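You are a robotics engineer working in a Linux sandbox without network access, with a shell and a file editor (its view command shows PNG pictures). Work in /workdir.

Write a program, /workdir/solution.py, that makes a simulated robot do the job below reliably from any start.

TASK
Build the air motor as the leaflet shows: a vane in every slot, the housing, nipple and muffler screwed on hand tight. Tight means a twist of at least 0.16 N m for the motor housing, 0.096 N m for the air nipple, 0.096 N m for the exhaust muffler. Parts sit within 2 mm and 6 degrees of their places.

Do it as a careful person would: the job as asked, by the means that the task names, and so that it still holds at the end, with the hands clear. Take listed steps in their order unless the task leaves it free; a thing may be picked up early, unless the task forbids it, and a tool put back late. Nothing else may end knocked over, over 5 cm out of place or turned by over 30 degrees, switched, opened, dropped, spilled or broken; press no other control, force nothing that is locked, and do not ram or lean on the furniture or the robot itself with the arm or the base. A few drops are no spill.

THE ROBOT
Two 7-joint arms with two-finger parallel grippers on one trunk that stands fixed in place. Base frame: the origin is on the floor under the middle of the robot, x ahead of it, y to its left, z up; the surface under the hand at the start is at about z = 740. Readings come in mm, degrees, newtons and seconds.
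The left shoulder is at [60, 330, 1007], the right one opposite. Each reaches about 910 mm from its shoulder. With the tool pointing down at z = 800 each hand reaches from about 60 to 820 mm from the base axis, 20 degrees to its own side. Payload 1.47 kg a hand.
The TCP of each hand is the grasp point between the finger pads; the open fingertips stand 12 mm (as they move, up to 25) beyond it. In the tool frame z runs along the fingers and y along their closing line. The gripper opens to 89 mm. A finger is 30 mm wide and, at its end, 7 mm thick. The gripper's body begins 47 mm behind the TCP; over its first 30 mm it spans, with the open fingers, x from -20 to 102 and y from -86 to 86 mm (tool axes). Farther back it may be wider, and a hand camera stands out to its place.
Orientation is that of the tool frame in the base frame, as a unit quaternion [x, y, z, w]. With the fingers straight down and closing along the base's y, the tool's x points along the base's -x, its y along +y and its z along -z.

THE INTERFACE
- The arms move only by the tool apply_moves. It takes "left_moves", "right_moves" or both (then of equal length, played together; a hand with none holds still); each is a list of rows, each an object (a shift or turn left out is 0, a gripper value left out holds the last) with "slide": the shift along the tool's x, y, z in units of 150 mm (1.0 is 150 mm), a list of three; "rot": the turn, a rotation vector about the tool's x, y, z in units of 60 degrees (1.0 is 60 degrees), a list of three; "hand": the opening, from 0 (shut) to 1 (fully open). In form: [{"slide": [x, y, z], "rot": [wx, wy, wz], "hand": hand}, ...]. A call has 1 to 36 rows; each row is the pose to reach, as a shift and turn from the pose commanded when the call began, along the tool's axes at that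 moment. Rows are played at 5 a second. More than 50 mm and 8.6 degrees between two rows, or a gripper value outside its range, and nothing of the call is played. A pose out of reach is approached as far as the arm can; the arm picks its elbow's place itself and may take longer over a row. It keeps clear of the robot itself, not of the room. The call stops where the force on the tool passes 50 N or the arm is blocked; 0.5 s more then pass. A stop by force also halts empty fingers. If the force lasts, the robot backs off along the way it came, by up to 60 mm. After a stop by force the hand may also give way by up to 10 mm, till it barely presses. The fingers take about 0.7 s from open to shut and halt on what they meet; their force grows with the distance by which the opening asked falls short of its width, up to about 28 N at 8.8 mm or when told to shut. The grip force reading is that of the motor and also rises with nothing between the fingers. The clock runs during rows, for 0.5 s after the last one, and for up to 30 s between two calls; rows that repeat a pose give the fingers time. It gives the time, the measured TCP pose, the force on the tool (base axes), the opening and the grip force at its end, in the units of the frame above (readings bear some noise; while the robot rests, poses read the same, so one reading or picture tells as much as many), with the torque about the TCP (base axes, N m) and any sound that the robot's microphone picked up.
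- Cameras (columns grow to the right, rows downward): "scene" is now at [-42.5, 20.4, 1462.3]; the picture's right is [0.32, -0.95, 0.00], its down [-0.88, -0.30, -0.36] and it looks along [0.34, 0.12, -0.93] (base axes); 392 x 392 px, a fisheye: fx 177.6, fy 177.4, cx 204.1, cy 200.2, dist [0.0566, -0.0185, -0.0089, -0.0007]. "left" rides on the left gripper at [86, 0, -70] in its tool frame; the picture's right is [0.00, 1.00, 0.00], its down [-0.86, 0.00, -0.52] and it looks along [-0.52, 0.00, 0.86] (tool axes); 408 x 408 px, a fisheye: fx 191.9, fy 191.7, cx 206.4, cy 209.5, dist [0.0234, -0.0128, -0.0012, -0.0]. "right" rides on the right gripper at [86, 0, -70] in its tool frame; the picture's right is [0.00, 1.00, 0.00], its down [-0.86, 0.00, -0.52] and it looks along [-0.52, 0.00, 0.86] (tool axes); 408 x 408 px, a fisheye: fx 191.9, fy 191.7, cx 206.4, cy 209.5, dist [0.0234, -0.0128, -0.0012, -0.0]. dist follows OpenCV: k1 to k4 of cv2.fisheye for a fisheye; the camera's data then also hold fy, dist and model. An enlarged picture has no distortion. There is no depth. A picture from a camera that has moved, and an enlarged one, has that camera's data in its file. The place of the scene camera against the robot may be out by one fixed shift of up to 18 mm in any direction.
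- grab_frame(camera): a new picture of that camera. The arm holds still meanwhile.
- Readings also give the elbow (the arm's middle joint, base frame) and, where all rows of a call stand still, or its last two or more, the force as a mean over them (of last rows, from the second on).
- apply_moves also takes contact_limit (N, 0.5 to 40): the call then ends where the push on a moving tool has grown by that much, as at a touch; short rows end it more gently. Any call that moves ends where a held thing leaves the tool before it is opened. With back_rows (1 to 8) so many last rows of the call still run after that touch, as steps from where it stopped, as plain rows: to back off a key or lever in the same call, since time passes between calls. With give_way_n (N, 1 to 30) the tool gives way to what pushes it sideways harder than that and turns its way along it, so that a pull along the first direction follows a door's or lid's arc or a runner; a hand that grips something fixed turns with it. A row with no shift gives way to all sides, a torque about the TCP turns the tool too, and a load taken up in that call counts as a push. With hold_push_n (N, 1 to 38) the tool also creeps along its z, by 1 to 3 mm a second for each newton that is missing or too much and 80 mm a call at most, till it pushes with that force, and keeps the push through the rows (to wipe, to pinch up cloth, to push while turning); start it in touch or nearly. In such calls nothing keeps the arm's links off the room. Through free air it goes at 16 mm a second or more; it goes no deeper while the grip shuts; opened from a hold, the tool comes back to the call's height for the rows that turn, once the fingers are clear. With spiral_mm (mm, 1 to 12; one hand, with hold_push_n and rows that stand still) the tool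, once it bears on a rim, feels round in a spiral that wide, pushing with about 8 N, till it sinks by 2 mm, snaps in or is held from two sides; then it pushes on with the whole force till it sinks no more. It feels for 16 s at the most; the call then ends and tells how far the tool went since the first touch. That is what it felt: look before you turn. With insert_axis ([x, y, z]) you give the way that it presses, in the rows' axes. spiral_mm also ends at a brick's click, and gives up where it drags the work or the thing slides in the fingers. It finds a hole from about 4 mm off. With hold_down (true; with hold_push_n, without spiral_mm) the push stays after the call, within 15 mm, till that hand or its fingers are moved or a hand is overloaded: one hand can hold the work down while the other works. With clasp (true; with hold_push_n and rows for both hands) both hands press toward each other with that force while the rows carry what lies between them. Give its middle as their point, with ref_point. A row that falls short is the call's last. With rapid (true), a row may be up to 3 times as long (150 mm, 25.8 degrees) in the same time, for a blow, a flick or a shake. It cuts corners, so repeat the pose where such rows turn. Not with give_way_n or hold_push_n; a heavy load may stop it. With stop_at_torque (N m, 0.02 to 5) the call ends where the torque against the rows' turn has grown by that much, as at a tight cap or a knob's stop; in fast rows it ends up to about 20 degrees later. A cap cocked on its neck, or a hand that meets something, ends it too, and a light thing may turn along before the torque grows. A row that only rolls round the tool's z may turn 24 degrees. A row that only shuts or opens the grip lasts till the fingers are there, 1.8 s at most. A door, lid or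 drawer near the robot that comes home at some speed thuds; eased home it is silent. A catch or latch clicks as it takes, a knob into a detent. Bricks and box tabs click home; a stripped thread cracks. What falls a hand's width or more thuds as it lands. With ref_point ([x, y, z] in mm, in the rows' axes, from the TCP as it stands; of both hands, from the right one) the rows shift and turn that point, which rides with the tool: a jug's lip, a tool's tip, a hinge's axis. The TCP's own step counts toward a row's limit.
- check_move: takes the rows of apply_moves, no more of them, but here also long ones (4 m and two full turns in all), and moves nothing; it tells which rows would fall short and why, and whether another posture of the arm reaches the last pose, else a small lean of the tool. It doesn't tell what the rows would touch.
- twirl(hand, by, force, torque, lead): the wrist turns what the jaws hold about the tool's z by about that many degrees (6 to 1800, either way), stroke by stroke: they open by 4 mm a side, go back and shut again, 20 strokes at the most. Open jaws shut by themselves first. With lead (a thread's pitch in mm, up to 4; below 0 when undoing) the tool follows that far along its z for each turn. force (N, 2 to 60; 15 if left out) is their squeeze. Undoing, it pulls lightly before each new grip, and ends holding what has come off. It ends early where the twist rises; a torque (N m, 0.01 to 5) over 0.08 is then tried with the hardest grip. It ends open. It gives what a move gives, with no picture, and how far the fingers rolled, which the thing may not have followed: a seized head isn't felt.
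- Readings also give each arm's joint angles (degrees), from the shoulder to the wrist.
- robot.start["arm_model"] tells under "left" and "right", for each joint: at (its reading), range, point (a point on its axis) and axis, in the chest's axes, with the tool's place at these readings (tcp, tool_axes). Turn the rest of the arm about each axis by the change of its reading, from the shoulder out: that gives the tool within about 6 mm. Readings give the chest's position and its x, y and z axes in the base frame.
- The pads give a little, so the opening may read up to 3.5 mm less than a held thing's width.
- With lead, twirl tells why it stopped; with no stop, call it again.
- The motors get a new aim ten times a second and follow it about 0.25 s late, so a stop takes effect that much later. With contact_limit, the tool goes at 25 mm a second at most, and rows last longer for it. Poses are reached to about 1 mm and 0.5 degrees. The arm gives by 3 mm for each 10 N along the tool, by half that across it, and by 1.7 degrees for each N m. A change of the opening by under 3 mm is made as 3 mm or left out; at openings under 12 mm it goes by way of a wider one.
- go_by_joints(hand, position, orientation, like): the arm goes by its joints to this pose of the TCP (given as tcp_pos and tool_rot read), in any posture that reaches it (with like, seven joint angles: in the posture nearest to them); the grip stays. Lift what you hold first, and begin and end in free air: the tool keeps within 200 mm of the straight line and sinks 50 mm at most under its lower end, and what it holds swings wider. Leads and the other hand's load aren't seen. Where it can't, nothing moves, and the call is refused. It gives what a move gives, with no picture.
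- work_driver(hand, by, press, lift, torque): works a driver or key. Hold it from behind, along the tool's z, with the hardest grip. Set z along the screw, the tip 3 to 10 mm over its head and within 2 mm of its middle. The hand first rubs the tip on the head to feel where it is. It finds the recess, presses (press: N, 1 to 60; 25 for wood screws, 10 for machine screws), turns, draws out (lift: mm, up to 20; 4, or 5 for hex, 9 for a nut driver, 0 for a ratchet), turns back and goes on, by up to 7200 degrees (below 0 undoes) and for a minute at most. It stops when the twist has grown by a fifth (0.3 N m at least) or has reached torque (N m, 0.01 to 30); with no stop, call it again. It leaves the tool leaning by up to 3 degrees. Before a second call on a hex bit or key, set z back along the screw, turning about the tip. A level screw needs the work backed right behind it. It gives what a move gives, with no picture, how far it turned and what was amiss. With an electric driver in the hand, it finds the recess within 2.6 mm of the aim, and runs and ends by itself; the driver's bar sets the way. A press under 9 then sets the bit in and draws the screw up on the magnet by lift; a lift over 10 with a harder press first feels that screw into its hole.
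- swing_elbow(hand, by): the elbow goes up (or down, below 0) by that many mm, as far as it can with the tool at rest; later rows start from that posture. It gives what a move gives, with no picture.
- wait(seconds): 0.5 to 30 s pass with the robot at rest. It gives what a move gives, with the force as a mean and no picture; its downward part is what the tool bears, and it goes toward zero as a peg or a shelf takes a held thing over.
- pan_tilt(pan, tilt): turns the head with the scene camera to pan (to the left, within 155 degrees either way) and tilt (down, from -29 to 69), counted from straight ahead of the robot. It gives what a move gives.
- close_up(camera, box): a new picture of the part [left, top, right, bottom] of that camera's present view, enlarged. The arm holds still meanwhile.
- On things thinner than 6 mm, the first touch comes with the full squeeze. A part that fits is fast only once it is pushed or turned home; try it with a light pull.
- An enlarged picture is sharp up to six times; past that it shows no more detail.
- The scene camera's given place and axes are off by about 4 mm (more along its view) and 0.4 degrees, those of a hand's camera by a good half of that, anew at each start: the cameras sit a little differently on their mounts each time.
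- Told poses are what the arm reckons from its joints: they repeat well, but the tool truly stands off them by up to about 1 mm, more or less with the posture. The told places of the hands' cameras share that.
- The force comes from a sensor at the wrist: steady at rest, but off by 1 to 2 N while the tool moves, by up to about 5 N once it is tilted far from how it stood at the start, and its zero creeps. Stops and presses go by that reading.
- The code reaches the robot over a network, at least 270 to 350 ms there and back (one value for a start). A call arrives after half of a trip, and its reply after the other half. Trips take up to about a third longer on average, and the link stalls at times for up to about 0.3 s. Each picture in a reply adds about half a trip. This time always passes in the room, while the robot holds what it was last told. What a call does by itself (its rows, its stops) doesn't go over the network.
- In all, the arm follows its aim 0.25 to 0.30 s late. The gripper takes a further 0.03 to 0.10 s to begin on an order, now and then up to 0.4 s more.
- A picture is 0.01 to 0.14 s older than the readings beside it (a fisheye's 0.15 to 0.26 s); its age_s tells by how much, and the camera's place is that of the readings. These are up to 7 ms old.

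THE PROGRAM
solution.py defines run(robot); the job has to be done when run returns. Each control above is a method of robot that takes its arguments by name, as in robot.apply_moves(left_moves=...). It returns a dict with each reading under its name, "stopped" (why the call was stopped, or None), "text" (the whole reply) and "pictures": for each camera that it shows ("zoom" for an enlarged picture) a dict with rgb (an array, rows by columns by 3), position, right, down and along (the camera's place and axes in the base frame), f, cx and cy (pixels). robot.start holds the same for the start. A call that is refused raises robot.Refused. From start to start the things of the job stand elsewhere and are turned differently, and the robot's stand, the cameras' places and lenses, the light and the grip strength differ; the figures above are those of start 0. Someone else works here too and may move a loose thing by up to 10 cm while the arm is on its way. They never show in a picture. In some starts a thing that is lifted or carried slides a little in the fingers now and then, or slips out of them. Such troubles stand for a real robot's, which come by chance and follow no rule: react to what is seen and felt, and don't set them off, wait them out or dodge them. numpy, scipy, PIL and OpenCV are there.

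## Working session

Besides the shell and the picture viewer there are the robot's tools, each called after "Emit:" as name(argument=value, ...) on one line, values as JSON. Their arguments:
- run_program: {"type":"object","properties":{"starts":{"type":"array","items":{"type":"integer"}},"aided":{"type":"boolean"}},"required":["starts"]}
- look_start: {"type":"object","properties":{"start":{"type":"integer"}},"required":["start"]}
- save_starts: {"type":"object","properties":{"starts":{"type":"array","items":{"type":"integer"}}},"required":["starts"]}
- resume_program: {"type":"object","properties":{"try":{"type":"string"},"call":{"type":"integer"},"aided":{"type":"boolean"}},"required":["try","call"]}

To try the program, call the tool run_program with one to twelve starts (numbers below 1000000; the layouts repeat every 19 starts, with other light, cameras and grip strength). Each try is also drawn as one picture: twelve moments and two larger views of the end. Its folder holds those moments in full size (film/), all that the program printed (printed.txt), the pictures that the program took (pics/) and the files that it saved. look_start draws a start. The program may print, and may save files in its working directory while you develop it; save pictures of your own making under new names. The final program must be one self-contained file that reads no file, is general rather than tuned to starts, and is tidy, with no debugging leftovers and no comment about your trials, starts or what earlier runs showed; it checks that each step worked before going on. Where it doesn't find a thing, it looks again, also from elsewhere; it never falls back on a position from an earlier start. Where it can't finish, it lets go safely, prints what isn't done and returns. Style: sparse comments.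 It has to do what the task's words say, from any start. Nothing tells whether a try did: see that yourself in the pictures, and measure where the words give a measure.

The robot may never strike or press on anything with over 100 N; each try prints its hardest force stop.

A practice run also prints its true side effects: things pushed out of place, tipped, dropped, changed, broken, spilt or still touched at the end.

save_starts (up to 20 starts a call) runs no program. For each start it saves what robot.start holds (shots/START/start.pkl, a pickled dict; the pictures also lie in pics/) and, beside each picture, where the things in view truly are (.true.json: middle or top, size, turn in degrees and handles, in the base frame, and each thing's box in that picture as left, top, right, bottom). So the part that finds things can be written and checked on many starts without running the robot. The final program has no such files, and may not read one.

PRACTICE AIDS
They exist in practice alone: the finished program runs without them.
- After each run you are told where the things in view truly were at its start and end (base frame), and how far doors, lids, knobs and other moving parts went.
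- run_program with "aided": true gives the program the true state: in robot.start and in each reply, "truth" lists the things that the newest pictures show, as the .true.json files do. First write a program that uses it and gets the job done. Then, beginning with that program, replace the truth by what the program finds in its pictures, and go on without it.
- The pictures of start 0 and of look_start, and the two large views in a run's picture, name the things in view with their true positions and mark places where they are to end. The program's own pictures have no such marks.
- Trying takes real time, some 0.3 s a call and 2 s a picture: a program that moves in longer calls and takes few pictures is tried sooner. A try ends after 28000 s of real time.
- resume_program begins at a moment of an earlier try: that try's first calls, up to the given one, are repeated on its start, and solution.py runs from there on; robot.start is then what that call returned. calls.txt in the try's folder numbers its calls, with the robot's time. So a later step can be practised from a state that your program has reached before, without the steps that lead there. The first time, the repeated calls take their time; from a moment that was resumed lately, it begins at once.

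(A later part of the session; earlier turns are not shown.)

```bash
cd /workdir && cat src/c_vision.py src/c_zfind.py
```

```text
# ---------------------------------------------------------------- pictures

SIGHT = 0.8 + 160 * np.linspace(0, 1, 60) ** 1.6
SIGHT_GAP = np.minimum(SIGHT / 4 - 0.5, 0.8)


class View:
    """An enlarged picture with its camera's pose."""

    def __init__(self, picture, camera, fingers=()):
        self.rgb, self.camera, self.fingers = picture['rgb'], camera, fingers
        self.f, self.centre = picture['f'], np.array([picture['cx'], picture['cy']])
        self.size = self.rgb.shape[0]
        self.image = cv2.GaussianBlur(self.rgb.astype(np.float32), (0, 0), 0.8)
        gx, gy = (cv2.Sobel(self.image, cv2.CV_32F, *d) / 8 for d in ((1, 0), (0, 1)))
        self.slope = np.sqrt((gx * gx + gy * gy).sum(2))
        self.grain = max(0.6, float(np.percentile(self.slope, 30)))
        doubled = np.dstack([(gx * gx - gy * gy).sum(2), 2 * (gx * gy).sum(2)])
        self.flow = doubled / (self.slope ** 2 + (4 * self.grain) ** 2)[..., None]
        self.flows = {0: self.flow}

    def project(self, points):
        Q = (points - spot(self.camera)) @ self.camera[:3, :3]
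        return self.centre + self.f * Q[..., :2] / np.maximum(Q[..., 2:], 1)

    def on_level(self, pixels, z):
        rays = np.insert((pixels - self.centre) / self.f, 2, 1, -1) @ self.camera[:3, :3].T
        return spot(self.camera) + rays * (z - self.camera[2, 3]) / np.minimum(rays[..., 2:], -0.05)

    def scale(self, point):
        """Pixels per mm at a point."""
        return self.f / max(30, (point - spot(self.camera)) @ self.camera[:3, 2])

    def shows(self, pixels, margin=3):
        return ((pixels > margin) & (pixels < self.size - 1 - margin)).all(-1)

    @cached_property
    def colours(self):
        """How much each pixel has of each colour, judged against the grey of the bench."""
        logs = np.log(self.image + 6)
        grey = np.ptp(logs, axis=2) < 0.35
        r, g, b = np.moveaxis(logs - (np.median(logs[grey], 0) if grey.any() else 0), 2, 0)
        plain = cv2.erode((abs(r - b) < 0.3).astype(np.uint8), np.ones((5, 5)))
        masks = {'red': (r - g > 0.2) & (r - g > 2 * (g - b)), 'blue': b - r > 0.18,
                 'brass': (g - b > 0.25) & (r - g < 0.7),
                 'brown': (r - b > 0.3) & (r - g > 0.12) & (r - g < 2.5 * (g - b) + 0.3),
                 'umber': (r - g > 0.37) & (abs(g - b - 0.7 * (r - g)) < 0.4 * (r - g)),
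                 'bright': np.clip(2.5 * g, 0, 1) * plain, 'dark': np.clip(-1.5 * g - 0.2, 0, 1) * plain,
                 'steel': np.clip(self.slope / (10 * self.grain) - 0.4, 0, 1) * plain}
        return {name: mask.astype(np.float32) for name, mask in masks.items()}

    @cached_property
    def past_fingers(self):
        """1 for the pixels that no finger covers."""
        mask = np.ones(self.slope.shape, np.uint8)
        for points in self.fingers:
            cv2.fillConvexPoly(mask, cv2.convexHull(self.project(points).astype(np.int32)), 0)
        return cv2.erode(mask, np.ones((9, 9)))

    def share(self, colour, points):
        """The share of the points that have the colour."""
        pixels = self.project(np.asarray(points))[None]
        return float((sample(self.colours[colour], pixels) * self.shows(pixels)).mean())

    def blurred_flow(self, blur):
        blur = round(blur * 2) / 2
        if blur not in self.flows:
            self.flows[blur] = cv2.GaussianBlur(self.flow * self.past_fingers[..., None], (0, 0), blur)
        return self.flows[blur]

    def unhidden(self, points, things, gap=SIGHT_GAP):
        """Which points have a free line of sight past the things."""
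        sight = points[:, None] + unit(spot(self.camera) - points)[:, None] * SIGHT[:, None]
        clear = np.ones(len(points), bool)
        for shape, T in things:
            near = clear & (norm(points - spot(T), axis=1) < shape.radius + shape.height + SIGHT[-1])
            if near.any() and shape.solids:
                clear[near] = (shape.distance(apply(inv(T), sight[near])) > gap).all(1)
        return clear

    def edges(self, shape, T, others=(), most=9999):
        """The shape's edge points (and directions) that neither it nor the others hide."""
        rows = shape.outline(apply(inv(T), spot(self.camera)))
        rows = rows[::1 + len(rows) // most]
        rows = rows[self.shows(self.project(apply(T, rows[:, :3])), -20)]
        rows = rows[self.unhidden(apply(T, rows[:, :3]), [(shape, T)], -0.25)]
        return rows[self.unhidden(apply(T, rows[:, :3]), others)]

    def trace(self, rows, T):
        """Edge points in the base frame, their pixels and the edges' normals in the picture."""
        points = apply(T, rows[:, :3])
        pixels = self.project(points)
        along = unit(self.project(points + 0.1 * rows[:, 3:] @ T[:3, :3].T) - pixels)
        return points, pixels, along[:, ::-1] * [1, -1]

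    def nearest_edges(self, pixels, normals, reach):
        """Offset along each normal to the best edge in reach, and whether there is one."""
        steps = np.arange(-math.ceil(reach) - 1, math.ceil(reach) + 1.1, 0.5)
        across = pixels[:, None] + steps[:, None] * normals[:, None]
        along = (normals[:, ::-1] * [1, -1])[:, None]
        profile = sum(sample(self.image, across + k * along) for k in (-2, -1, 0, 1, 2)) / 5
        g, steps = norm(profile[:, 2:] - profile[:, :-2], axis=2), steps[2:-2]
        a, b, c = g[:, :-2], g[:, 1:-1], g[:, 2:]
        worth = np.where((b > a) & (b >= c) & (b > 2.5 * self.grain), np.sqrt(b) * np.exp(-(steps / reach) ** 2), 0)
        best = np.arange(len(pixels)), worth.argmax(1)
        a, b, c = a[best], b[best], c[best]
        offsets = steps[best[1]] + 0.25 * (a - c) / np.minimum(a - 2 * b + c, -1e-6)
        return offsets, (worth[best] > 0) & self.shows(pixels)

    def match(self, rows, T, shifts=np.zeros((1, 3)), blur=0.0):
        """How well the picture's edges run along the model's (-1 to 1), for each shift of it."""
        points, _, normals = self.trace(rows, T)
        pixels = self.project(points + shifts[:, None])
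        doubled = np.c_[normals[:, 0] ** 2 - normals[:, 1] ** 2, 2 * normals.prod(1)]
        return ((sample(self.blurred_flow(blur), pixels) * doubled).sum(2) * self.shows(pixels)).mean(1)


def sample(image, pixels):
    pixels = pixels.astype(np.float32)
    return cv2.remap(image, pixels[..., 0], pixels[..., 1], cv2.INTER_LINEAR, borderMode=cv2.BORDER_REPLICATE)


def fit(views, shape, T, spread, others=(), reach=2.0, prior=None, axes=np.eye(3)):
    """Pose that lays the shape's edges on the pictures' edges, and how well they agree.

    spread says how far (along and about the given axes) the shape's middle may lie from the prior pose."""
    prior = T if prior is None else prior
    middle = Z * shape.height / 2
    frame = np.kron(np.eye(2), axes)
    stiffness = frame @ np.diag(1 / np.square(spread)) @ frame.T
    for k, part in enumerate((1, 0.7, 0.5, 0.35, 0.25, 0.15, 0, 0)):
        if k in (0, 3, 6):
            seen = [(view, view.edges(shape, T, others)) for view in views]
            seen = [(view, rows) for view, rows in seen if len(rows) > 8]
        if not seen:
            return T, 0.0
        centre, slopes, misses, widths = apply(T, middle), [], [], []
        for view, rows in seen:
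            points, pixels, normals = view.trace(rows, T)
            width = float(np.clip(part * reach * view.scale(centre), 2, 30))
            offsets, found = view.nearest_edges(pixels, normals, width)
            g = np.stack([((view.project(points + 0.01 * e) - pixels) * normals).sum(1) * 100 for e in np.eye(3)], 1)
            slopes.append(np.c_[g, np.radians(np.cross(points - centre, g))][found])
            misses.append(offsets[found])
            widths.append(np.full(found.sum(), width / 3))
        J, miss, width = np.vstack(slopes), np.concatenate(misses), np.concatenate(widths)
        off = np.r_[centre - apply(prior, middle), turn_of(T @ inv(prior))]
        step = np.zeros(6)
        for _ in range(4):
            weight = 25 / (len(miss) + 30) / (1 + ((miss - J @ step) / width) ** 2)
            step = np.linalg.solve(J.T @ (weight[:, None] * J) + stiffness, J.T @ (weight * miss) - stiffness @ off)
        T = pose(centre + step[:3]) @ turn(step[3:]) @ pose(-centre) @ T
    return T, float(np.mean([view.match(rows, T)[0] for view, rows in seen]))


def best_fit(fits):
    return max(fits, key=lambda item: item[1])


def search(views, shape, guesses, shifts, others=(), blur=1.0, keep=3):
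    """The best few of the guessed poses, each at its best shift."""
    found = []
    for T in guesses:
        seen = [(view, view.edges(shape, T, others, 250)) for view in views]
        scores = [view.match(rows, T, shifts, blur * view.scale(spot(T))) for view, rows in seen if len(rows) > 12]
        if scores:
            found.append((sum(scores).max(), pose(shifts[sum(scores).argmax()]) @ T))
    return [T for _, T in sorted(found, key=lambda item: -item[0])[:keep]]


def disc(radius, step):
    points = grid(*[np.arange(-(radius // step), radius // step + 1) * step] * 2, [0])
    return points[norm(points, axis=1) <= radius]


def locate(view, shape, guesses, radius, spread, others=()):
    """Pose and score of a shape that stands within radius of one of the guesses."""
    step = max(0.6, radius / 14)
    starts = search([view], shape, guesses, disc(radius, step), others, step / 2)
    return best_fit([fit([view], shape, T, spread, others, 0.6 + step) for T in starts] + [(guesses[0], 0.0)])


# ---------------------------------------------------------------- finding things on the bench

def spins(period, step):
    return [turn(Z * a) for a in np.arange(0, period or 1, step)]


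def resting(shape, lean, height, rolls=(0,), step=7.5):
    """Poses of a shape that leans over by an angle, with its middle at a height above the origin."""
    return [S @ shift(z=height) @ turn(X * lean) @ turn(Z * roll) @ shift(z=-shape.height / 2)
            for S in spins(360, step) for roll in rolls]


# How each thing shows up from afar: its colour, the level and size of that patch, and its poses about the patch.
LOOKS = {
    MANIFOLD: ('bright', DECK, 60, spins(180, 5)),
    VANE_RACK: ('brown', 16, 90, [turn(Z * a) for a in range(-6, 7, 2)]),
    BEARING_RACK: ('brown', 15, 100, [turn(Z * a) for a in range(-6, 7, 2)]),
    HOUSING: ('red', 40, 36, spins(60, 10)),
    PLATE: ('brass', 8, 29, [shift()]),
    LINER: ('dark', 20, 32, spins(360, 45)),
    ROTOR: ('steel', 38, 24, spins(60, 10) + resting(ROTOR, 27, 37.6, (0, 20, 40), 30)),
    MUFFLER: ('brass', 9, 15, resting(MUFFLER, 96, 8.2)),
    NIPPLE: ('steel', 9, 15, resting(NIPPLE, 90, 8.5, (0, 30))),
    BEARING: ('blue', 8, 12, [shift()]),
    VANE: ('umber', 2, 10, []),
}
# How a part may lie after a fall: its greatest lean, the step between leans, and its turns about its own axis.
TUMBLES = {HOUSING: (180, 15, (0, 30)), PLATE: (180, 15, (0,)), LINER: (90, 15, (0, 120, 240)), ROTOR: (120, 12, (0, 30)),
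           MUFFLER: (120, 12, (0, 30)), NIPPLE: (120, 10, (0, 30)), BEARING: (90, 15, (0,)), VANE: (90, 10, (0, 45, 90, 135))}
IN_RING = Shape('ring').ring(DECK, 10.5, x=PORT_X).hull
ANY_POSE = (9, 9, 9, 15, 15, 15)


def middle_of(shape, T):
    return apply(T, Z * shape.height / 2)


def room(points, things, most=30.0):
    """How far each point is from the nearest of the things."""
    gaps = np.full(points.shape[:-1], float(most))
    for shape, T in things:
        near = norm(points - middle_of(shape, T), axis=-1) < math.hypot(shape.radius, shape.height / 2) + 1.5 * most
        if near.any():
            gaps[near] = np.minimum(gaps[near], shape.distance(apply(inv(T), points[near])))
    return gaps


def sure(shape):
    """The score from which a fit is believed; the nipple is nearly as grey as the bench."""
    return {NIPPLE: 0.36, BEARING: 0.58}.get(shape, 0.45)


def leeway(T):
    """How far a thing that rests on the bench may differ from a pose that was tried."""
    return (9, 9, 0.15, 0.2, 0.2, 15) if tilt(T) < 5 else (9, 9, 0.7, 3, 3, 15)


def levelled(T, bench):
    """A pose that was seen nearly upright, or nearly on the bench as well, made exactly so."""
    x, y, z = spot(T)
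    return shift(x, y, bench if abs(z - bench) < 1.5 else z) @ turn(Z * heading(T[:3, 0])) if tilt(T) < 3.5 else T


def find_hole(view, shape, T):
    """Turns a liner or end plate to where the picture shows its dowel hole."""
    level = 36 if shape is LINER else 6
    hole = Shape('hole').ring(level, 2.65, x=PIN_X).edges[0]
    return max((T @ S for S in spins(360, 2)), key=lambda S: view.match(hole, S, blur=view.scale(spot(S)) * 0.3)[0])


def patches(view, shape, bench, wanted, known, count):
    """The most telling patches of a shape's colour and size that the known things don't account for."""
    colour, level, size, _ = LOOKS[shape]
    span = np.arange(-400, 400, 2.0)
    cells = view.on_level(np.full(2, view.size / 2), bench + level) + grid(span, span, [0]).reshape(len(span), -1, 3)
    pixels = view.project(cells)
    mask = sample(view.colours[colour] * view.past_fingers, pixels) * view.shows(pixels) * wanted(cells)
    mask[mask > 0] *= view.unhidden(view.on_level(pixels[mask > 0], bench), known, 3)
    patch = cv2.GaussianBlur(mask, (0, 0), size / 3.3) - cv2.GaussianBlur(mask, (0, 0), size / 1.6)
    peaks = (patch == cv2.dilate(patch, np.ones((size // 2 * 2 + 1,) * 2))) & (patch > 0.02)
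    return pixels[peaks][np.argsort(-patch[peaks])[:count]]


def footing(view, pixel, shape, bench, known):
    """Where a shape that shows at a pixel rests, be it on the bench or on one of the known things."""
    points = np.array([view.on_level(pixel, bench + z) for z in np.arange(LOOKS[shape][1], 130, 2)])
    return points[view.unhidden(points, known).argmax()] - Z * LOOKS[shape][1]


def credit(view, shape, T, known):
    """1 for a pose in plain sight, less where known things hide most of it and 0 where it cannot be."""
    points = apply(T, view.edges(shape, T)[:, :3])
    if not len(points) or any(other.distance(apply(inv(S), middle_of(shape, T))) < 0 for other, S in known):
        return 0.0
    if shape is VANE and view.share('umber', apply(T, grid([-2, 2], [0], range(14, 35, 3)))) < 0.4:
        return 0.0
    return min(1.0, view.unhidden(points, known).mean() / 0.6)


def relief(centre, reach, bench, known):
    """A function that tells the height of the bench or of what stands on it, thin things aside."""
    span = np.arange(-reach, reach, 2.0)
    cells = grid(span, span, np.arange(0, 100, 2.0)) + np.r_[centre[:2], bench]
    heights = np.where(room(cells, known, 1) < 0.5, cells[:, 2], bench).reshape(len(span), len(span), -1).max(2)
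    heights = cv2.erode(heights.T.astype(np.float32), np.ones((3, 3)))
    return lambda points: sample(heights, (points[..., :2] - centre[:2] + reach) / 2)


def likely_poses(view, shape, seed, radius, bench, known):
    """Out of all the ways in which a part may rest near a seed point, the ones that suit a picture best."""
    most, stride, rolls = TUMBLES[shape]
    height = relief(seed, radius + shape.radius + shape.height / 2, bench, known)
    step = max(1.2, shape.radius / 11, radius / 22)
    shifts, found = disc(radius, step), [(-1, pose(seed))]
    for lean in range(0, most + 1, stride):
        for T in resting(shape, lean, 0, rolls, stride / max(math.sin(math.radians(lean)), 0.3)):
            points = apply(pose(seed) @ T, shape.hull[::1 + len(shape.hull) // 60])
            rises = (height(points + shifts[:, None]) - points[:, 2]).max(1)
            T = pose(seed + Z * rises[len(rises) // 2]) @ T
            shifts[:, 2] = rises - rises[len(rises) // 2]
            rows = view.edges(shape, T, (), 150)
            if len(rows) > 12:
                scores = view.match(rows, T, shifts, 0.6 * step * view.scale(spot(T)))
                found.append((scores.max(), pose(shifts[scores.argmax()]) @ T))
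    return [T for _, T in sorted(found, key=lambda item: -item[0])[:25]]


def recognise(views, shape, poses, radius, known, depth=0):
    """Pose and score of the shape within radius of one of the poses, and within depth of its level."""
    view = views[0]
    step = float(np.clip(max(2.2 / view.scale(spot(poses[0])), radius / (10 if depth else 16)), 1, 4))
    shifts = np.vstack([disc(radius, step) + Z * z for z in np.linspace(-depth, depth, 1 + int(depth / step))])
    found = [(poses[0], 0.0)]
    for T in search(views, shape, poses, shifts, (), step / 2, 6):
        spread = ANY_POSE if depth else leeway(T)
        if shape in (LINER, PLATE) and tilt(T) < 45:
            T = find_hole(view, shape, fit(views, shape, T, spread, known, 0.6 + step)[0])
        T, score = fit(views, shape, T, spread, known, 0.6 + step)
        if shape is MANIFOLD:
            T = max((T, T @ turn(Z * 180)), key=lambda S: view.share('red', apply(S, IN_RING)))
        found.append((T, score * credit(view, shape, T, known)))
    return best_fit(found)


def find_stand(view, shape, near):
    """A leaflet stand by its front edge: the first of the clearest long edges behind the given point."""
    offsets, yaws = np.arange(0, 140.0, 0.5), np.arange(-22, 22.1, 0.5)
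    scores = np.array([view.match(shape.edges[0], pose(near) @ turn(Z * yaw), offsets[:, None] * X) for yaw in yaws])
    first = np.argmax(scores.max(0) > 0.96 * scores.max())
    return scores.max(), pose(near + X * (offsets[first] - 4)) @ turn(Z * yaws[scores[:, first].argmax()])
```

```bash
cd /workdir && cat src/d_arm.py src/e_cell.py
```

```text
# ---------------------------------------------------------------- arms

FULL_OPENING = 89.0
CAMERA_MOUNT = pose((85.6, 0, -70.2)) @ turn(Y * -31.3) @ turn(Z * 90)
EASY_POSTURE = np.array([0, 10, 0, 110, 0, 90, 0.0])


class Kinematics:
    """The kinematics of one arm."""

    def __init__(self, start, side):
        model = start['arm_model'][side]
        chest = pose(start['chest position'], np.array(start['chest axes']).T)
        self.at, self.limits = np.array(model['at']), np.array(model['range'])
        self.points = apply(chest, model['point'])
        self.axes = unit(np.array(model['axis']) @ chest[:3, :3].T)
        self.tool = chest @ pose(model['tcp'], np.array(model['tool_axes']).T)
        self.shoulder = self.points[0]

    def forward(self, joints):
        T, points, axes = np.eye(4), [], []
        for point, axis, change in zip(self.points, self.axes, joints - self.at):
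            points.append(apply(T, point))
            axes.append(T[:3, :3] @ axis)
            S = turn(axis * change)
            S[:3, 3] = point - S[:3, :3] @ point
            T = T @ S
        return T @ self.tool, np.array(points), np.array(axes)

    def solve(self, goal):
        """Joint angles for a tool pose, or None where it is out of reach."""
        joints = EASY_POSTURE.copy()
        T, _, axes = self.forward(joints)
        joints[0] = heading(spot(goal) - self.shoulder) * axes[0, 2]
        joints[6] = wrap(yaw_of(goal) - yaw_of(T) - joints[0] * axes[0, 2]) * np.sign(axes[6, 2])
        for _ in range(25):
            T, points, axes = self.forward(joints)
            error = np.r_[(spot(goal) - spot(T)) / 300, np.radians(turn_of(goal @ inv(T)))]
            if norm(error) < 2e-3:
                joints[6] = wrap(joints[6])
                return joints
            J = np.c_[np.cross(axes, spot(T) - points) / 300, axes].T
            change = np.degrees(J.T @ np.linalg.solve(J @ J.T + 1e-3 * np.eye(6), error))
            joints += change * min(1, 25 / abs(change).max())
        return None

    def slack(self, goal):
        """Degrees left to the nearest joint limit; below 0 where the pose is not well within reach."""
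        joints = self.solve(pose(4 * unit((spot(goal) - self.shoulder) * [1, 1, 0])) @ goal)
        if joints is None:
            return -1.0
        return min((joints - self.limits[:, 0]).min(), (self.limits[:, 1] - joints).min())


class Arm:
    def __init__(self, link, side):
        self.link, self.side, self.sign = link, side, 1 if side == 'left' else -1
        self.kinematics = Kinematics(link.reading, side)
        self.mount, self.calibrated = CAMERA_MOUNT, False
        self.lens = link.reading['pictures'][side]
        self.home = pose((300, 450 * self.sign, 1000)) @ aim(90 * self.sign)
        self.aimed, self.asked = self.tool, FULL_OPENING

    def read(self, name):
        return np.array(self.link.reading[f'{self.side}_{name}'], float)

    @property
    def tool(self):
        return pose(self.read('tcp_pos'), Rotation.from_quat(self.read('tool_rot')).as_matrix())

    frame = tool

    @property
    def opening(self):
        return float(self.read('opening'))

    @property
    def empty(self):
        """Whether the fingers have come as far as they were asked to."""
        return self.opening < self.asked + 1

    def stretch(self, tool):
        """How far the wrist is from the shoulder at a tool pose."""
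        return norm(apply(tool, Z * -260) - self.kinematics.shoulder)

    def fingers(self, opening=None):
        return fingers_shape(round(self.opening if opening is None else opening)), self.tool

    def look(self, point, radius, masked=(-1, 1)):
        """An enlarged picture of the sphere about a point."""
        Q = apply(inv(self.tool @ self.mount), point)
        middle = np.array([self.lens['cx'], self.lens['cy']]) + unit(Q[:2]) * self.lens['f'] * math.radians(angle(Q, Z))
        size = self.lens['rgb'].shape[0]
        half = int(np.clip(self.lens['f'] * math.atan2(radius, norm(Q)), 34, size / 2 - 1))
        u, v = np.clip(middle, half, size - half).astype(int).tolist()
        reply = self.link.ask('close_up', camera=self.side, box=[u - half, v - half, u + half, v + half])
        hand = hand_points(round(self.opening))
        fingers = [apply(self.tool, hand[(hand[:, 2] > -22) & (hand[:, 1] * k > 0)]) for k in masked]
        return View(reply['pictures']['zoom'], self.tool @ self.mount, fingers)

    def calibrate(self):
        """Finds where the camera really sits from the outline of the open fingers."""
        tool = self.tool
        views = [self.look(apply(tool, (0, y, 2)), 26, ()) for y in (-47, 47)]
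        shifts = grid(*[np.arange(-9, 9.1, 1.0)] * 3) @ tool[:3, :3].T
        scores = sum(view.match(view.edges(OPEN_FINGERS, tool), tool, shifts, 4) for view in views)
        T, score = fit(views, OPEN_FINGERS, pose(shifts[scores.argmax()]) @ tool, (9, 9, 9, 0.25, 0.25, 0.25), reach=1.2)
        if score > 0.7:
            self.mount, self.calibrated = inv(T) @ tool @ self.mount, True

    def nudge(self, steps, opening=None, **options):
        """Runs through poses given from the last commanded one, one a row; True unless the move was stopped."""
        hand = {} if opening is None else {'hand': min(1.0, opening / FULL_OPENING)}
        self.asked = self.asked if opening is None else opening
        for first in range(0, len(steps), 36):
            base = inv(steps[first - 1]) if first else np.eye(4)
            rows = [{'slide': (spot(base @ T) / 150).tolist(), 'rot': (turn_of(base @ T) / 60).tolist(), **hand}
                    for T in steps[first:first + 36]]
            if self.link.call('apply_moves', **{f'{self.side}_moves': rows}, **options)['stopped']:
                self.aimed = self.tool
                return False
        miss = inv(self.aimed @ steps[-1]) @ self.tool
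        share = 0.35 if norm(spot(miss)) < 1.5 and norm(turn_of(miss)) < 1 else 1
        self.aimed = self.aimed @ steps[-1] @ pose(share * spot(miss)) @ turn(share * turn_of(miss))
        return True

    def play(self, poses, opening=None, **options):
        return self.nudge([inv(self.aimed) @ T for T in poses], opening, **options)

    def go(self, poses, opening=None):
        if not self.play(poses, opening):
            raise Trouble(f'the {self.side} arm stopped on its way: {self.link.reading["stopped"]}')

    def route(self, start, goal, step=45.0):
        """Rows from pose to pose, turning the way that keeps the last joint within its range."""
        spin = wrap(yaw_of(goal) - yaw_of(start))
        way = spot(goal) - spot(start)
        ends = [self.kinematics.solve(T) for T in (start, goal)] if abs(spin) > 25 or norm(way[:2]) > 60 else [None]
        if all(joints is not None for joints in ends):
            wrist = (ends[1][6] - ends[0][6]) * self.sign
            spin = wrist + wrap(spin - wrist)
        lean = turn_of(inv(turn(Z * spin) @ start) @ goal)
        count = max(1, math.ceil(norm(way) / step), math.ceil((abs(spin) + norm(lean)) / 8))
        return [pose(spot(start) + t * way, (turn(Z * spin * t) @ start @ turn(lean * t))[:3, :3])
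                for t in np.arange(1, count + 1) / count]

    def move(self, goal, opening=None, step=45.0, rest=0, **options):
        return self.play(self.route(self.aimed, goal, step) + [goal] * rest, opening, **options)

    def lift(self, height, step, rest=0):
        goal = shift(z=height) @ self.aimed
        self.go(self.route(self.aimed, goal, step) + [goal] * rest)

    def settle(self, goal, **options):
        """Repeats a move that has missed, by way of a detour since the joints ignore very small steps."""
        for _ in range(2):
            if norm((spot(goal) - spot(self.tool)) * [1, 1, 0.7]) > 0.7 or norm(turn_of(inv(self.tool) @ goal)) > 0.6:
                self.play(self.route(self.aimed, shift(z=2) @ goal, 10) + [goal] * 2, **options)

    def touch(self, depth, force=4):
        """Goes down slowly till the hand meets something; False where it doesn't."""
        return not self.play([shift(z=-z) @ self.aimed for z in np.arange(1, depth + 0.5)], contact_limit=force)

    def wiggle(self):
        """Circles by a hair while bearing down lightly, so that a part slides in over its chamfer."""
        steps = [turn(Z * 90 * k) @ shift(1, 0, -1 - k / 7) for k in range(8)] + [shift(z=-1.5)]
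        self.play([pose(spot(S)) @ self.aimed for S in steps])

    def grip(self, opening):
        self.nudge([np.eye(4)], opening)
        return self.opening

    def unfold(self):
        """Goes to the waiting place, in the posture with the widest reach."""
        self.link.call('go_by_joints', hand=self.side, position=spot(self.home).tolist(),
                       orientation=Rotation.from_matrix(self.home[:3, :3]).as_quat().tolist(),
                       like=self.kinematics.solve(self.home).tolist())
        self.aimed = self.tool

    def withdraw(self):
        """Goes up and back to the waiting place without turning, from any posture, and unfolds there."""
        for mask in (Z, np.ones(3)):
            way = (spot(self.home) - spot(self.aimed)) * mask
            self.play([pose(way * t) @ self.aimed for t in np.linspace(0, 1, 2 + int(norm(way) / 30))[1:]])
        self.unfold()

    def is_at(self, goal):
        return norm(spot(self.tool) - spot(goal)) < 6 and norm(turn_of(inv(self.tool) @ goal)) < 4


class Link:
    """The robot and its latest readings."""

    def __init__(self, robot):
        self.robot, self.reading = robot, robot.start

    def call(self, name, **arguments):
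        self.reading = self.ask(name, **arguments)
        return self.reading

    def ask(self, name, **arguments):
        try:
            return getattr(self.robot, name)(**arguments)
        except self.robot.Refused as refusal:
            raise Trouble(f'the robot refused: {refusal}') from refusal


# ---------------------------------------------------------------- the bench and what is on it

SAFE_HEIGHT = 125.0
LOOSE_PARTS = (HOUSING, PLATE, LINER, ROTOR, MUFFLER, NIPPLE)


class Thing:
    """A shape at a pose; it moves along with its carrier, be that the manifold or a hand."""

    def __init__(self, shape, T, carrier=None):
        self.shape, self.put_off, self.vain_searches = shape, 0, 0
        self.put(T, carrier)

    def put(self, T, carrier=None):
        self.carrier, self.local, self.lost = carrier, inv(carrier.frame) @ T if carrier else T, False

    def rests_on(self, base):
        return self is base or isinstance(self.carrier, Thing) and self.carrier.rests_on(base)

    @property
    def frame(self):
        return self.carrier.frame @ self.local if self.carrier else self.local

    @property
    def middle(self):
        return middle_of(self.shape, self.frame)


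class Cell:
    """The arms, what they have seen on the bench, and the way between those things."""

    def __init__(self, robot):
        self.link = Link(robot)
        self.arms = [Arm(self.link, side) for side in ('left', 'right')]
        self.bench, self.centre, self.things = 740.0, None, []

    def all(self, shape):
        return [thing for thing in self.things if thing.shape is shape]

    def the(self, shape):
        return self.all(shape)[0]

    def carried(self, carrier):
        return [thing for thing in self.things if thing.carrier is carrier]

    def others(self, *skip):
        return [(thing.shape, thing.frame) for thing in self.things if thing not in skip and not thing.lost]

    def clearance(self, tools, opening, others):
        """For each tool pose the hand's gap to the others and to the bench; farther back it needs more."""
        hand = hand_points(round(opening))
        allowance = np.interp(-hand[:, 2], (-5, 25, 110), (0, 3, 8))
        points = np.array([apply(tool, hand) for tool in tools])
        return (room(points, others) - allowance).min(1), (points[..., 2] - self.bench - allowance).min(1)

    def leaflets(self):
        return [(shape, T) for shape, T in self.others() if shape in (LEAFLET, LEAFLET_BACK)]

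    def clear_of_stands(self, tools):
        return self.clearance(tools, FULL_OPENING, self.leaflets())[0].min() > 12

    def travel(self, arm, goal, opening=None):
        """Goes up, across and down to a tool pose, with the other arm out of the way."""
        for other in self.arms:
            if other is not arm and norm(spot(other.tool) - spot(other.home)) > 20:
                self.transit(other, other.home)
        self.transit(arm, goal, opening)

    def transit(self, arm, goal, opening=None):
        ends = [apply(thing.local, [(0, 0, -5), (0, 0, thing.shape.height)]) for thing in self.carried(arm)]
        outline = np.vstack([hand_points(20), *ends])

        def raised(T):
            return shift(z=max(0, self.bench + SAFE_HEIGHT - apply(T, outline)[:, 2].min())) @ T

        start, end = raised(arm.aimed), raised(goal)
        for back in (0, 40, 90, 150, 220):
            way = [start, shift(-back) @ start, shift(-back) @ end, end]
            rows = arm.route(*way[1:3])
            free = self.clear_of_stands(rows)
            if free and all(arm.kinematics.slack(T) > 0 for T in rows[::3]):
                break
        rows = sum((arm.route(a, b) for a, b in zip(way, way[1:]) if not np.allclose(a, b)), [])
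        rise = arm.route(arm.aimed, start, 25)
        if opening is not None and rise:
            arm.go(rise)
            rise = []
        arm.go(rise + rows + arm.route(end, goal, 25) + [goal] * 2, opening)
        if not arm.is_at(goal):
            arm.withdraw()
            raise Trouble(f'the {arm.side} arm fell short of its aim')

    def see(self, arm, thing, radius=8.0, spread=None, guesses=(np.eye(4),)):
        """Looks at a thing where it should be, and corrects its pose; gives the picture, or None where it isn't there."""
        shape, T = thing.shape, thing.frame
        view = arm.look(thing.middle, math.hypot(shape.radius, shape.height / 3) + radius + 3)
        others = self.others(thing) + [arm.fingers()]
        T, score = locate(view, shape, [T @ S for S in guesses], radius, spread or leeway(T), others)
        note('see', view, thing, T, score, others)
        if score > sure(shape):
            thing.put(T, thing.carrier)
            return view
        return None

    def expect(self, arm, thing, *arguments):
        if not self.see(arm, thing, *arguments):
            thing.lost = True
            raise Trouble(f'the {thing.shape.name} is not where it was')

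    def see_manifold(self, arm):
        self.expect(arm, self.the(MANIFOLD), 6, (6, 6, 2, 0.3, 0.3, 8), [turn(Z * a) for a in (0, -7, 7, -15, 15)])

    def see_held(self, arm, part):
        """Measures how a part sits in the fingers; False where it isn't there."""
        shape, T, axes = part.shape, part.frame, arm.tool[:3, :3]
        view = arm.look(part.middle, math.hypot(shape.radius, shape.height / 2) + 10)
        others = [] if shape is VANE else [arm.fingers()]
        T, score = best_fit(fit([view], shape, T, (1.5, 1, 0.6, 0.7, 1.5, 1), others, reach, axes=axes) for reach in (1, 2.5))
        if shape is not VANE or abs(part.local[1, 1]) < 0.7:
            slid = [arm.tool @ shift(z=z) @ turn(Y * a) @ part.local for z, a in product((0, 2.5), (-4, 0, 4))]
            other, better = best_fit(fit([view], shape, S, (1, 1, 1.5, 0.7, 4, 2), others, 2, axes=axes) for S in slid)
            note('slid', score, better)
            if better > score + 0.04:
                T, score = other, better
        note('held', view, part, T, score, others)
        if score > sure(shape) - 0.1:
            part.put(T, arm)
        return score > sure(shape) - 0.1


# ---------------------------------------------------------------- looking for things

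class Survey(Cell):
    def on_bench(self, points):
        """Which points lie on the part of the bench where the motor's parts can be."""
        off = points - self.centre
        return (abs(off[..., 0]) < 262) & (abs(off[..., 1]) < 500)

    def stations(self):
        """Hands and poses from which the bench around the manifold can be seen."""
        x, y, _ = self.centre
        places = [(arm, -55, dy) for arm in self.arms[::-1] for dy in (320, 80)]
        places += [(arm, dx, dy) for arm in self.arms for dx, dy in ((-150, -20), (-150, 200), (-100, 400))]
        return [(arm, shift(x + dx, y + dy * arm.sign, self.bench + 245) @ aim(90 * arm.sign)) for arm, dx, dy in places]

    def viewpoints(self, point, offsets, height):
        """The handier arm and the poses in which its camera, at the given offsets, has a free sight of a point."""
        found = []
        for arm in sorted(self.arms, key=lambda arm: arm.stretch(pose(point) @ aim()) + 900 * len(self.carried(arm))):
            eyes = [np.r_[point[:2] + offset, self.bench + height] for offset in offsets]
            tools = [pose(eye) @ aim(90 * arm.sign) @ pose(-spot(arm.mount)) for eye in eyes
                     if room(np.linspace(point, eye, 40)[2:], self.others()).min() > 0]
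            found.append((arm, [T for T in tools if arm.kinematics.slack(T) > 6 and self.clear_of_stands([T])]))
        return max(found, key=lambda item: min(len(item[1]), 3))

    def overview(self, arm, station, radius=215):
        self.travel(arm, station, None if self.carried(arm) else FULL_OPENING)
        if not arm.calibrated:
            arm.calibrate()
        return arm.look(np.r_[spot(station)[:2] + (10, 0), self.bench], radius)

    def walk_round(self, shape, T):
        """Brings a camera to up to three places apart, each with a free sight of a shape's top."""
        top = np.r_[middle_of(shape, T)[:2], apply(T, shape.hull)[:, 2].max()]
        arm, tools = self.viewpoints(top, grid((60, 0, -60, -120), (-60, 0, 60)), 215)
        tools.sort(key=lambda tool: norm(spot(tool @ arm.mount) - top))
        visited = []
        for _ in tools[:3]:
            visited.append(max(tools, key=lambda tool: min([norm(spot(tool) - spot(S)) for S in visited] + [115])))
            self.travel(arm, visited[-1], None if self.carried(arm) else FULL_OPENING)
            yield arm

    def inspect(self, shape, poses, known, anyhow=False):
        """Pose and score of a shape near one of the poses, or lying anyhow there, from close pictures."""
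        middle, radius = middle_of(shape, poses[0]), 14 + shape.radius / 5
        views = [arm.look(middle, shape.radius + shape.height / 3 + 25) for arm in self.walk_round(shape, poses[0])]
        if len(views) < 2:
            return poses[0], 0.0
        found = [recognise(views, shape, poses, radius, known, 12)]
        for view in views if anyhow else ():
            found.append(recognise(views, shape, likely_poses(view, shape, middle, radius, self.bench, known), 4, known, 4))
        T, score = best_fit(found)
        note('inspect', views, Thing(shape, poses[0]), T, score, known)
        return levelled(T, self.bench), score

    def pick_out(self, arm, view, shape, known, wanted=None, count=3):
        """The pose of a shape that rests on the bench in an overview; None where it isn't seen."""
        def under(point):
            return [shift(*point[:2], self.bench) @ T for T in LOOKS[shape][3]]

        station, beside = arm.tool, known + [arm.fingers()]
        for pixel in patches(view, shape, self.bench, wanted or self.on_bench, beside, count):
            seed = footing(view, pixel, shape, self.bench, ())
            T, score = recognise([view], shape, under(seed), 6 + 0.7 * min(shape.radius, 90), beside)
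            if shape in LOOSE_PARTS and score > (0.1 if shape is NIPPLE else 0.25):
                close = arm.look(middle_of(shape, T), shape.radius + shape.height / 3 + 25)
                T, score = recognise([close], shape, under(middle_of(shape, T)), 22, beside)
                note('confirm', close, Thing(shape, T), T, score, beside)
                if sure(shape) - 0.05 < score < sure(shape) + 0.12:
                    T, score = self.inspect(shape, under(middle_of(shape, T)), known)
                    if score <= sure(shape):
                        self.travel(arm, station)
            if score > sure(shape):
                return T
        return None

    def find_manifold(self, known=()):
        def ahead(points):
            return (abs(points[..., 0] - 620) < 260) & (abs(points[..., 1]) < 330)

        left, right = self.arms
        for arm, x, y in ((left, 520, -30), (right, 520, 60), (left, 480, 150), (right, 480, -150)):
            view = self.overview(arm, shift(x, y, self.bench + 320) @ aim(90 * arm.sign), 300)
            T = self.pick_out(arm, view, MANIFOLD, list(known), ahead, 6)
            if T is not None:
                return T
        raise Trouble('the manifold is not to be seen')

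    def find_furniture(self, arm):
        """Enters the rack and the leaflet stand on an arm's side, and the parts that the rack holds."""
        rack, stand = (VANE_RACK, LEAFLET) if arm.sign > 0 else (BEARING_RACK, LEAFLET_BACK)
        beside = self.centre + Y * 240 * arm.sign
        for station in [T for other, T in self.stations() if other is arm]:
            view = self.overview(arm, station)
            score, T = find_stand(view, stand, beside + X * 50)
            if not self.all(stand) and score > 0.6:
                self.things.append(Thing(stand, T))
            T = self.pick_out(arm, view, rack, self.others(), lambda points: norm(points - beside, axis=-1) < 200)
            if T is not None and arm.calibrated:
                if not self.all(stand):
                    self.things.append(Thing(stand, pose(beside + X * 60)))
                self.things.append(Thing(rack, T))
                self.things += [Thing(shape, T @ place, self.the(rack)) for shape, place in RACK_PLACES[rack]]
                return
        raise Trouble(f'the {arm.side} rack is not to be seen')

    def survey(self):
        self.things = []
        for arm in self.arms:
            arm.withdraw()
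        self.things.append(Thing(MANIFOLD, self.find_manifold()))
        self.centre = spot(self.the(MANIFOLD).frame) * [1, 1, 0] + Z * self.bench
        for arm in self.arms:
            self.find_furniture(arm)
        for arm, station in self.stations():
            view = self.overview(arm, station)
            for shape in LOOSE_PARTS:
                if not self.all(shape):
                    if not arm.is_at(station):
                        self.travel(arm, station)
                    T = self.pick_out(arm, view, shape, self.others())
                    self.things += [] if T is None else [Thing(shape, T)]
            missing = [shape.name for shape in LOOSE_PARTS if not self.all(shape)]
            if not missing:
                return
        raise Trouble('not found: ' + ', '.join(missing))

    def candidates(self, arm, view, thing):
        """The likeliest poses of a lost part, from closer pictures of where it was and of patches of its colour."""
        shape, known = thing.shape, self.others(thing)
        alike = [(other, T) for other, T in known if other is shape] + self.leaflets()
        pixels = [pixel for masked in (known, alike)
                  for pixel in patches(view, shape, self.bench, self.on_bench, masked + [arm.fingers()], 3)]
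        seeds = sorted((footing(view, pixel, shape, self.bench, known) for pixel in pixels),
                       key=lambda seed: norm((seed - thing.middle)[:2]))
        below = np.r_[thing.middle[:2], self.bench]
        if view.shows(view.project(below), 30):
            seeds.insert(1, below)
        found, radius = [], 26 + shape.radius / 2
        for k, seed in enumerate(seeds):
            if all(norm((seed - other)[:2]) > 12 for other in seeds[:k]) and all(score < 0.75 for _, score in found):
                close = arm.look(seed + Z * LOOKS[shape][1], radius + shape.radius + shape.height / 3)
                found.append(recognise([close], shape, likely_poses(close, shape, seed, radius, self.bench, known), 4, known, 4))
                note('confirm', close, Thing(shape, pose(seed)), *found[-1], known)
        return [T for T, score in sorted(found, key=lambda item: -item[1])[:2] if score > sure(shape) - 0.12]

    def find_again(self, thing):
        """Looks for a lost thing, first around where it was."""
        shape, last, base, known = thing.shape, thing.frame, thing.carrier, self.others(thing, *self.carried(thing))
        if shape is MANIFOLD:
            return thing.put(self.find_manifold(self.others(*(other for other in self.things if other.rests_on(thing)))))
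        if base:
            leans = [np.eye(4)] + [S @ turn(X * 14) @ inv(S) for S in spins(360, 45)]
            poses = [pose(spot(last) + Z * z) @ lean @ pose(R=last[:3, :3]) @ S
                     for z, lean, S in product((6, 30), leans, spins(60 * (shape.period == 60), 10))]
            T, score = self.inspect(shape, poses, known, True)
            if score > sure(shape):
                return thing.put(T, base if norm(spot(T) - spot(last)) < 2.5 and tilt(T) < 5 else None)
        near, tools = self.viewpoints(np.r_[thing.middle[:2], self.bench + 110], [(-20, 0), (-100, 0), (-160, 0)], 315)
        dismissed = []
        for arm, station in [(near, T) for T in tools[:2]] + self.stations():
            view = self.overview(arm, station)
            note('overview', view, thing)
            for guess in self.candidates(arm, view, thing):
                if all(norm(middle_of(shape, guess) - other) > 8 for other in dismissed):
                    T, score = self.inspect(shape, [guess], known, True)
                    if score > sure(shape):
                        return thing.put(T)
                    dismissed.append(middle_of(shape, guess))
        thing.vain_searches += 1
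        raise (Trouble if thing.vain_searches < 2 else Impasse)(f'the {shape.name} is not to be seen')
```

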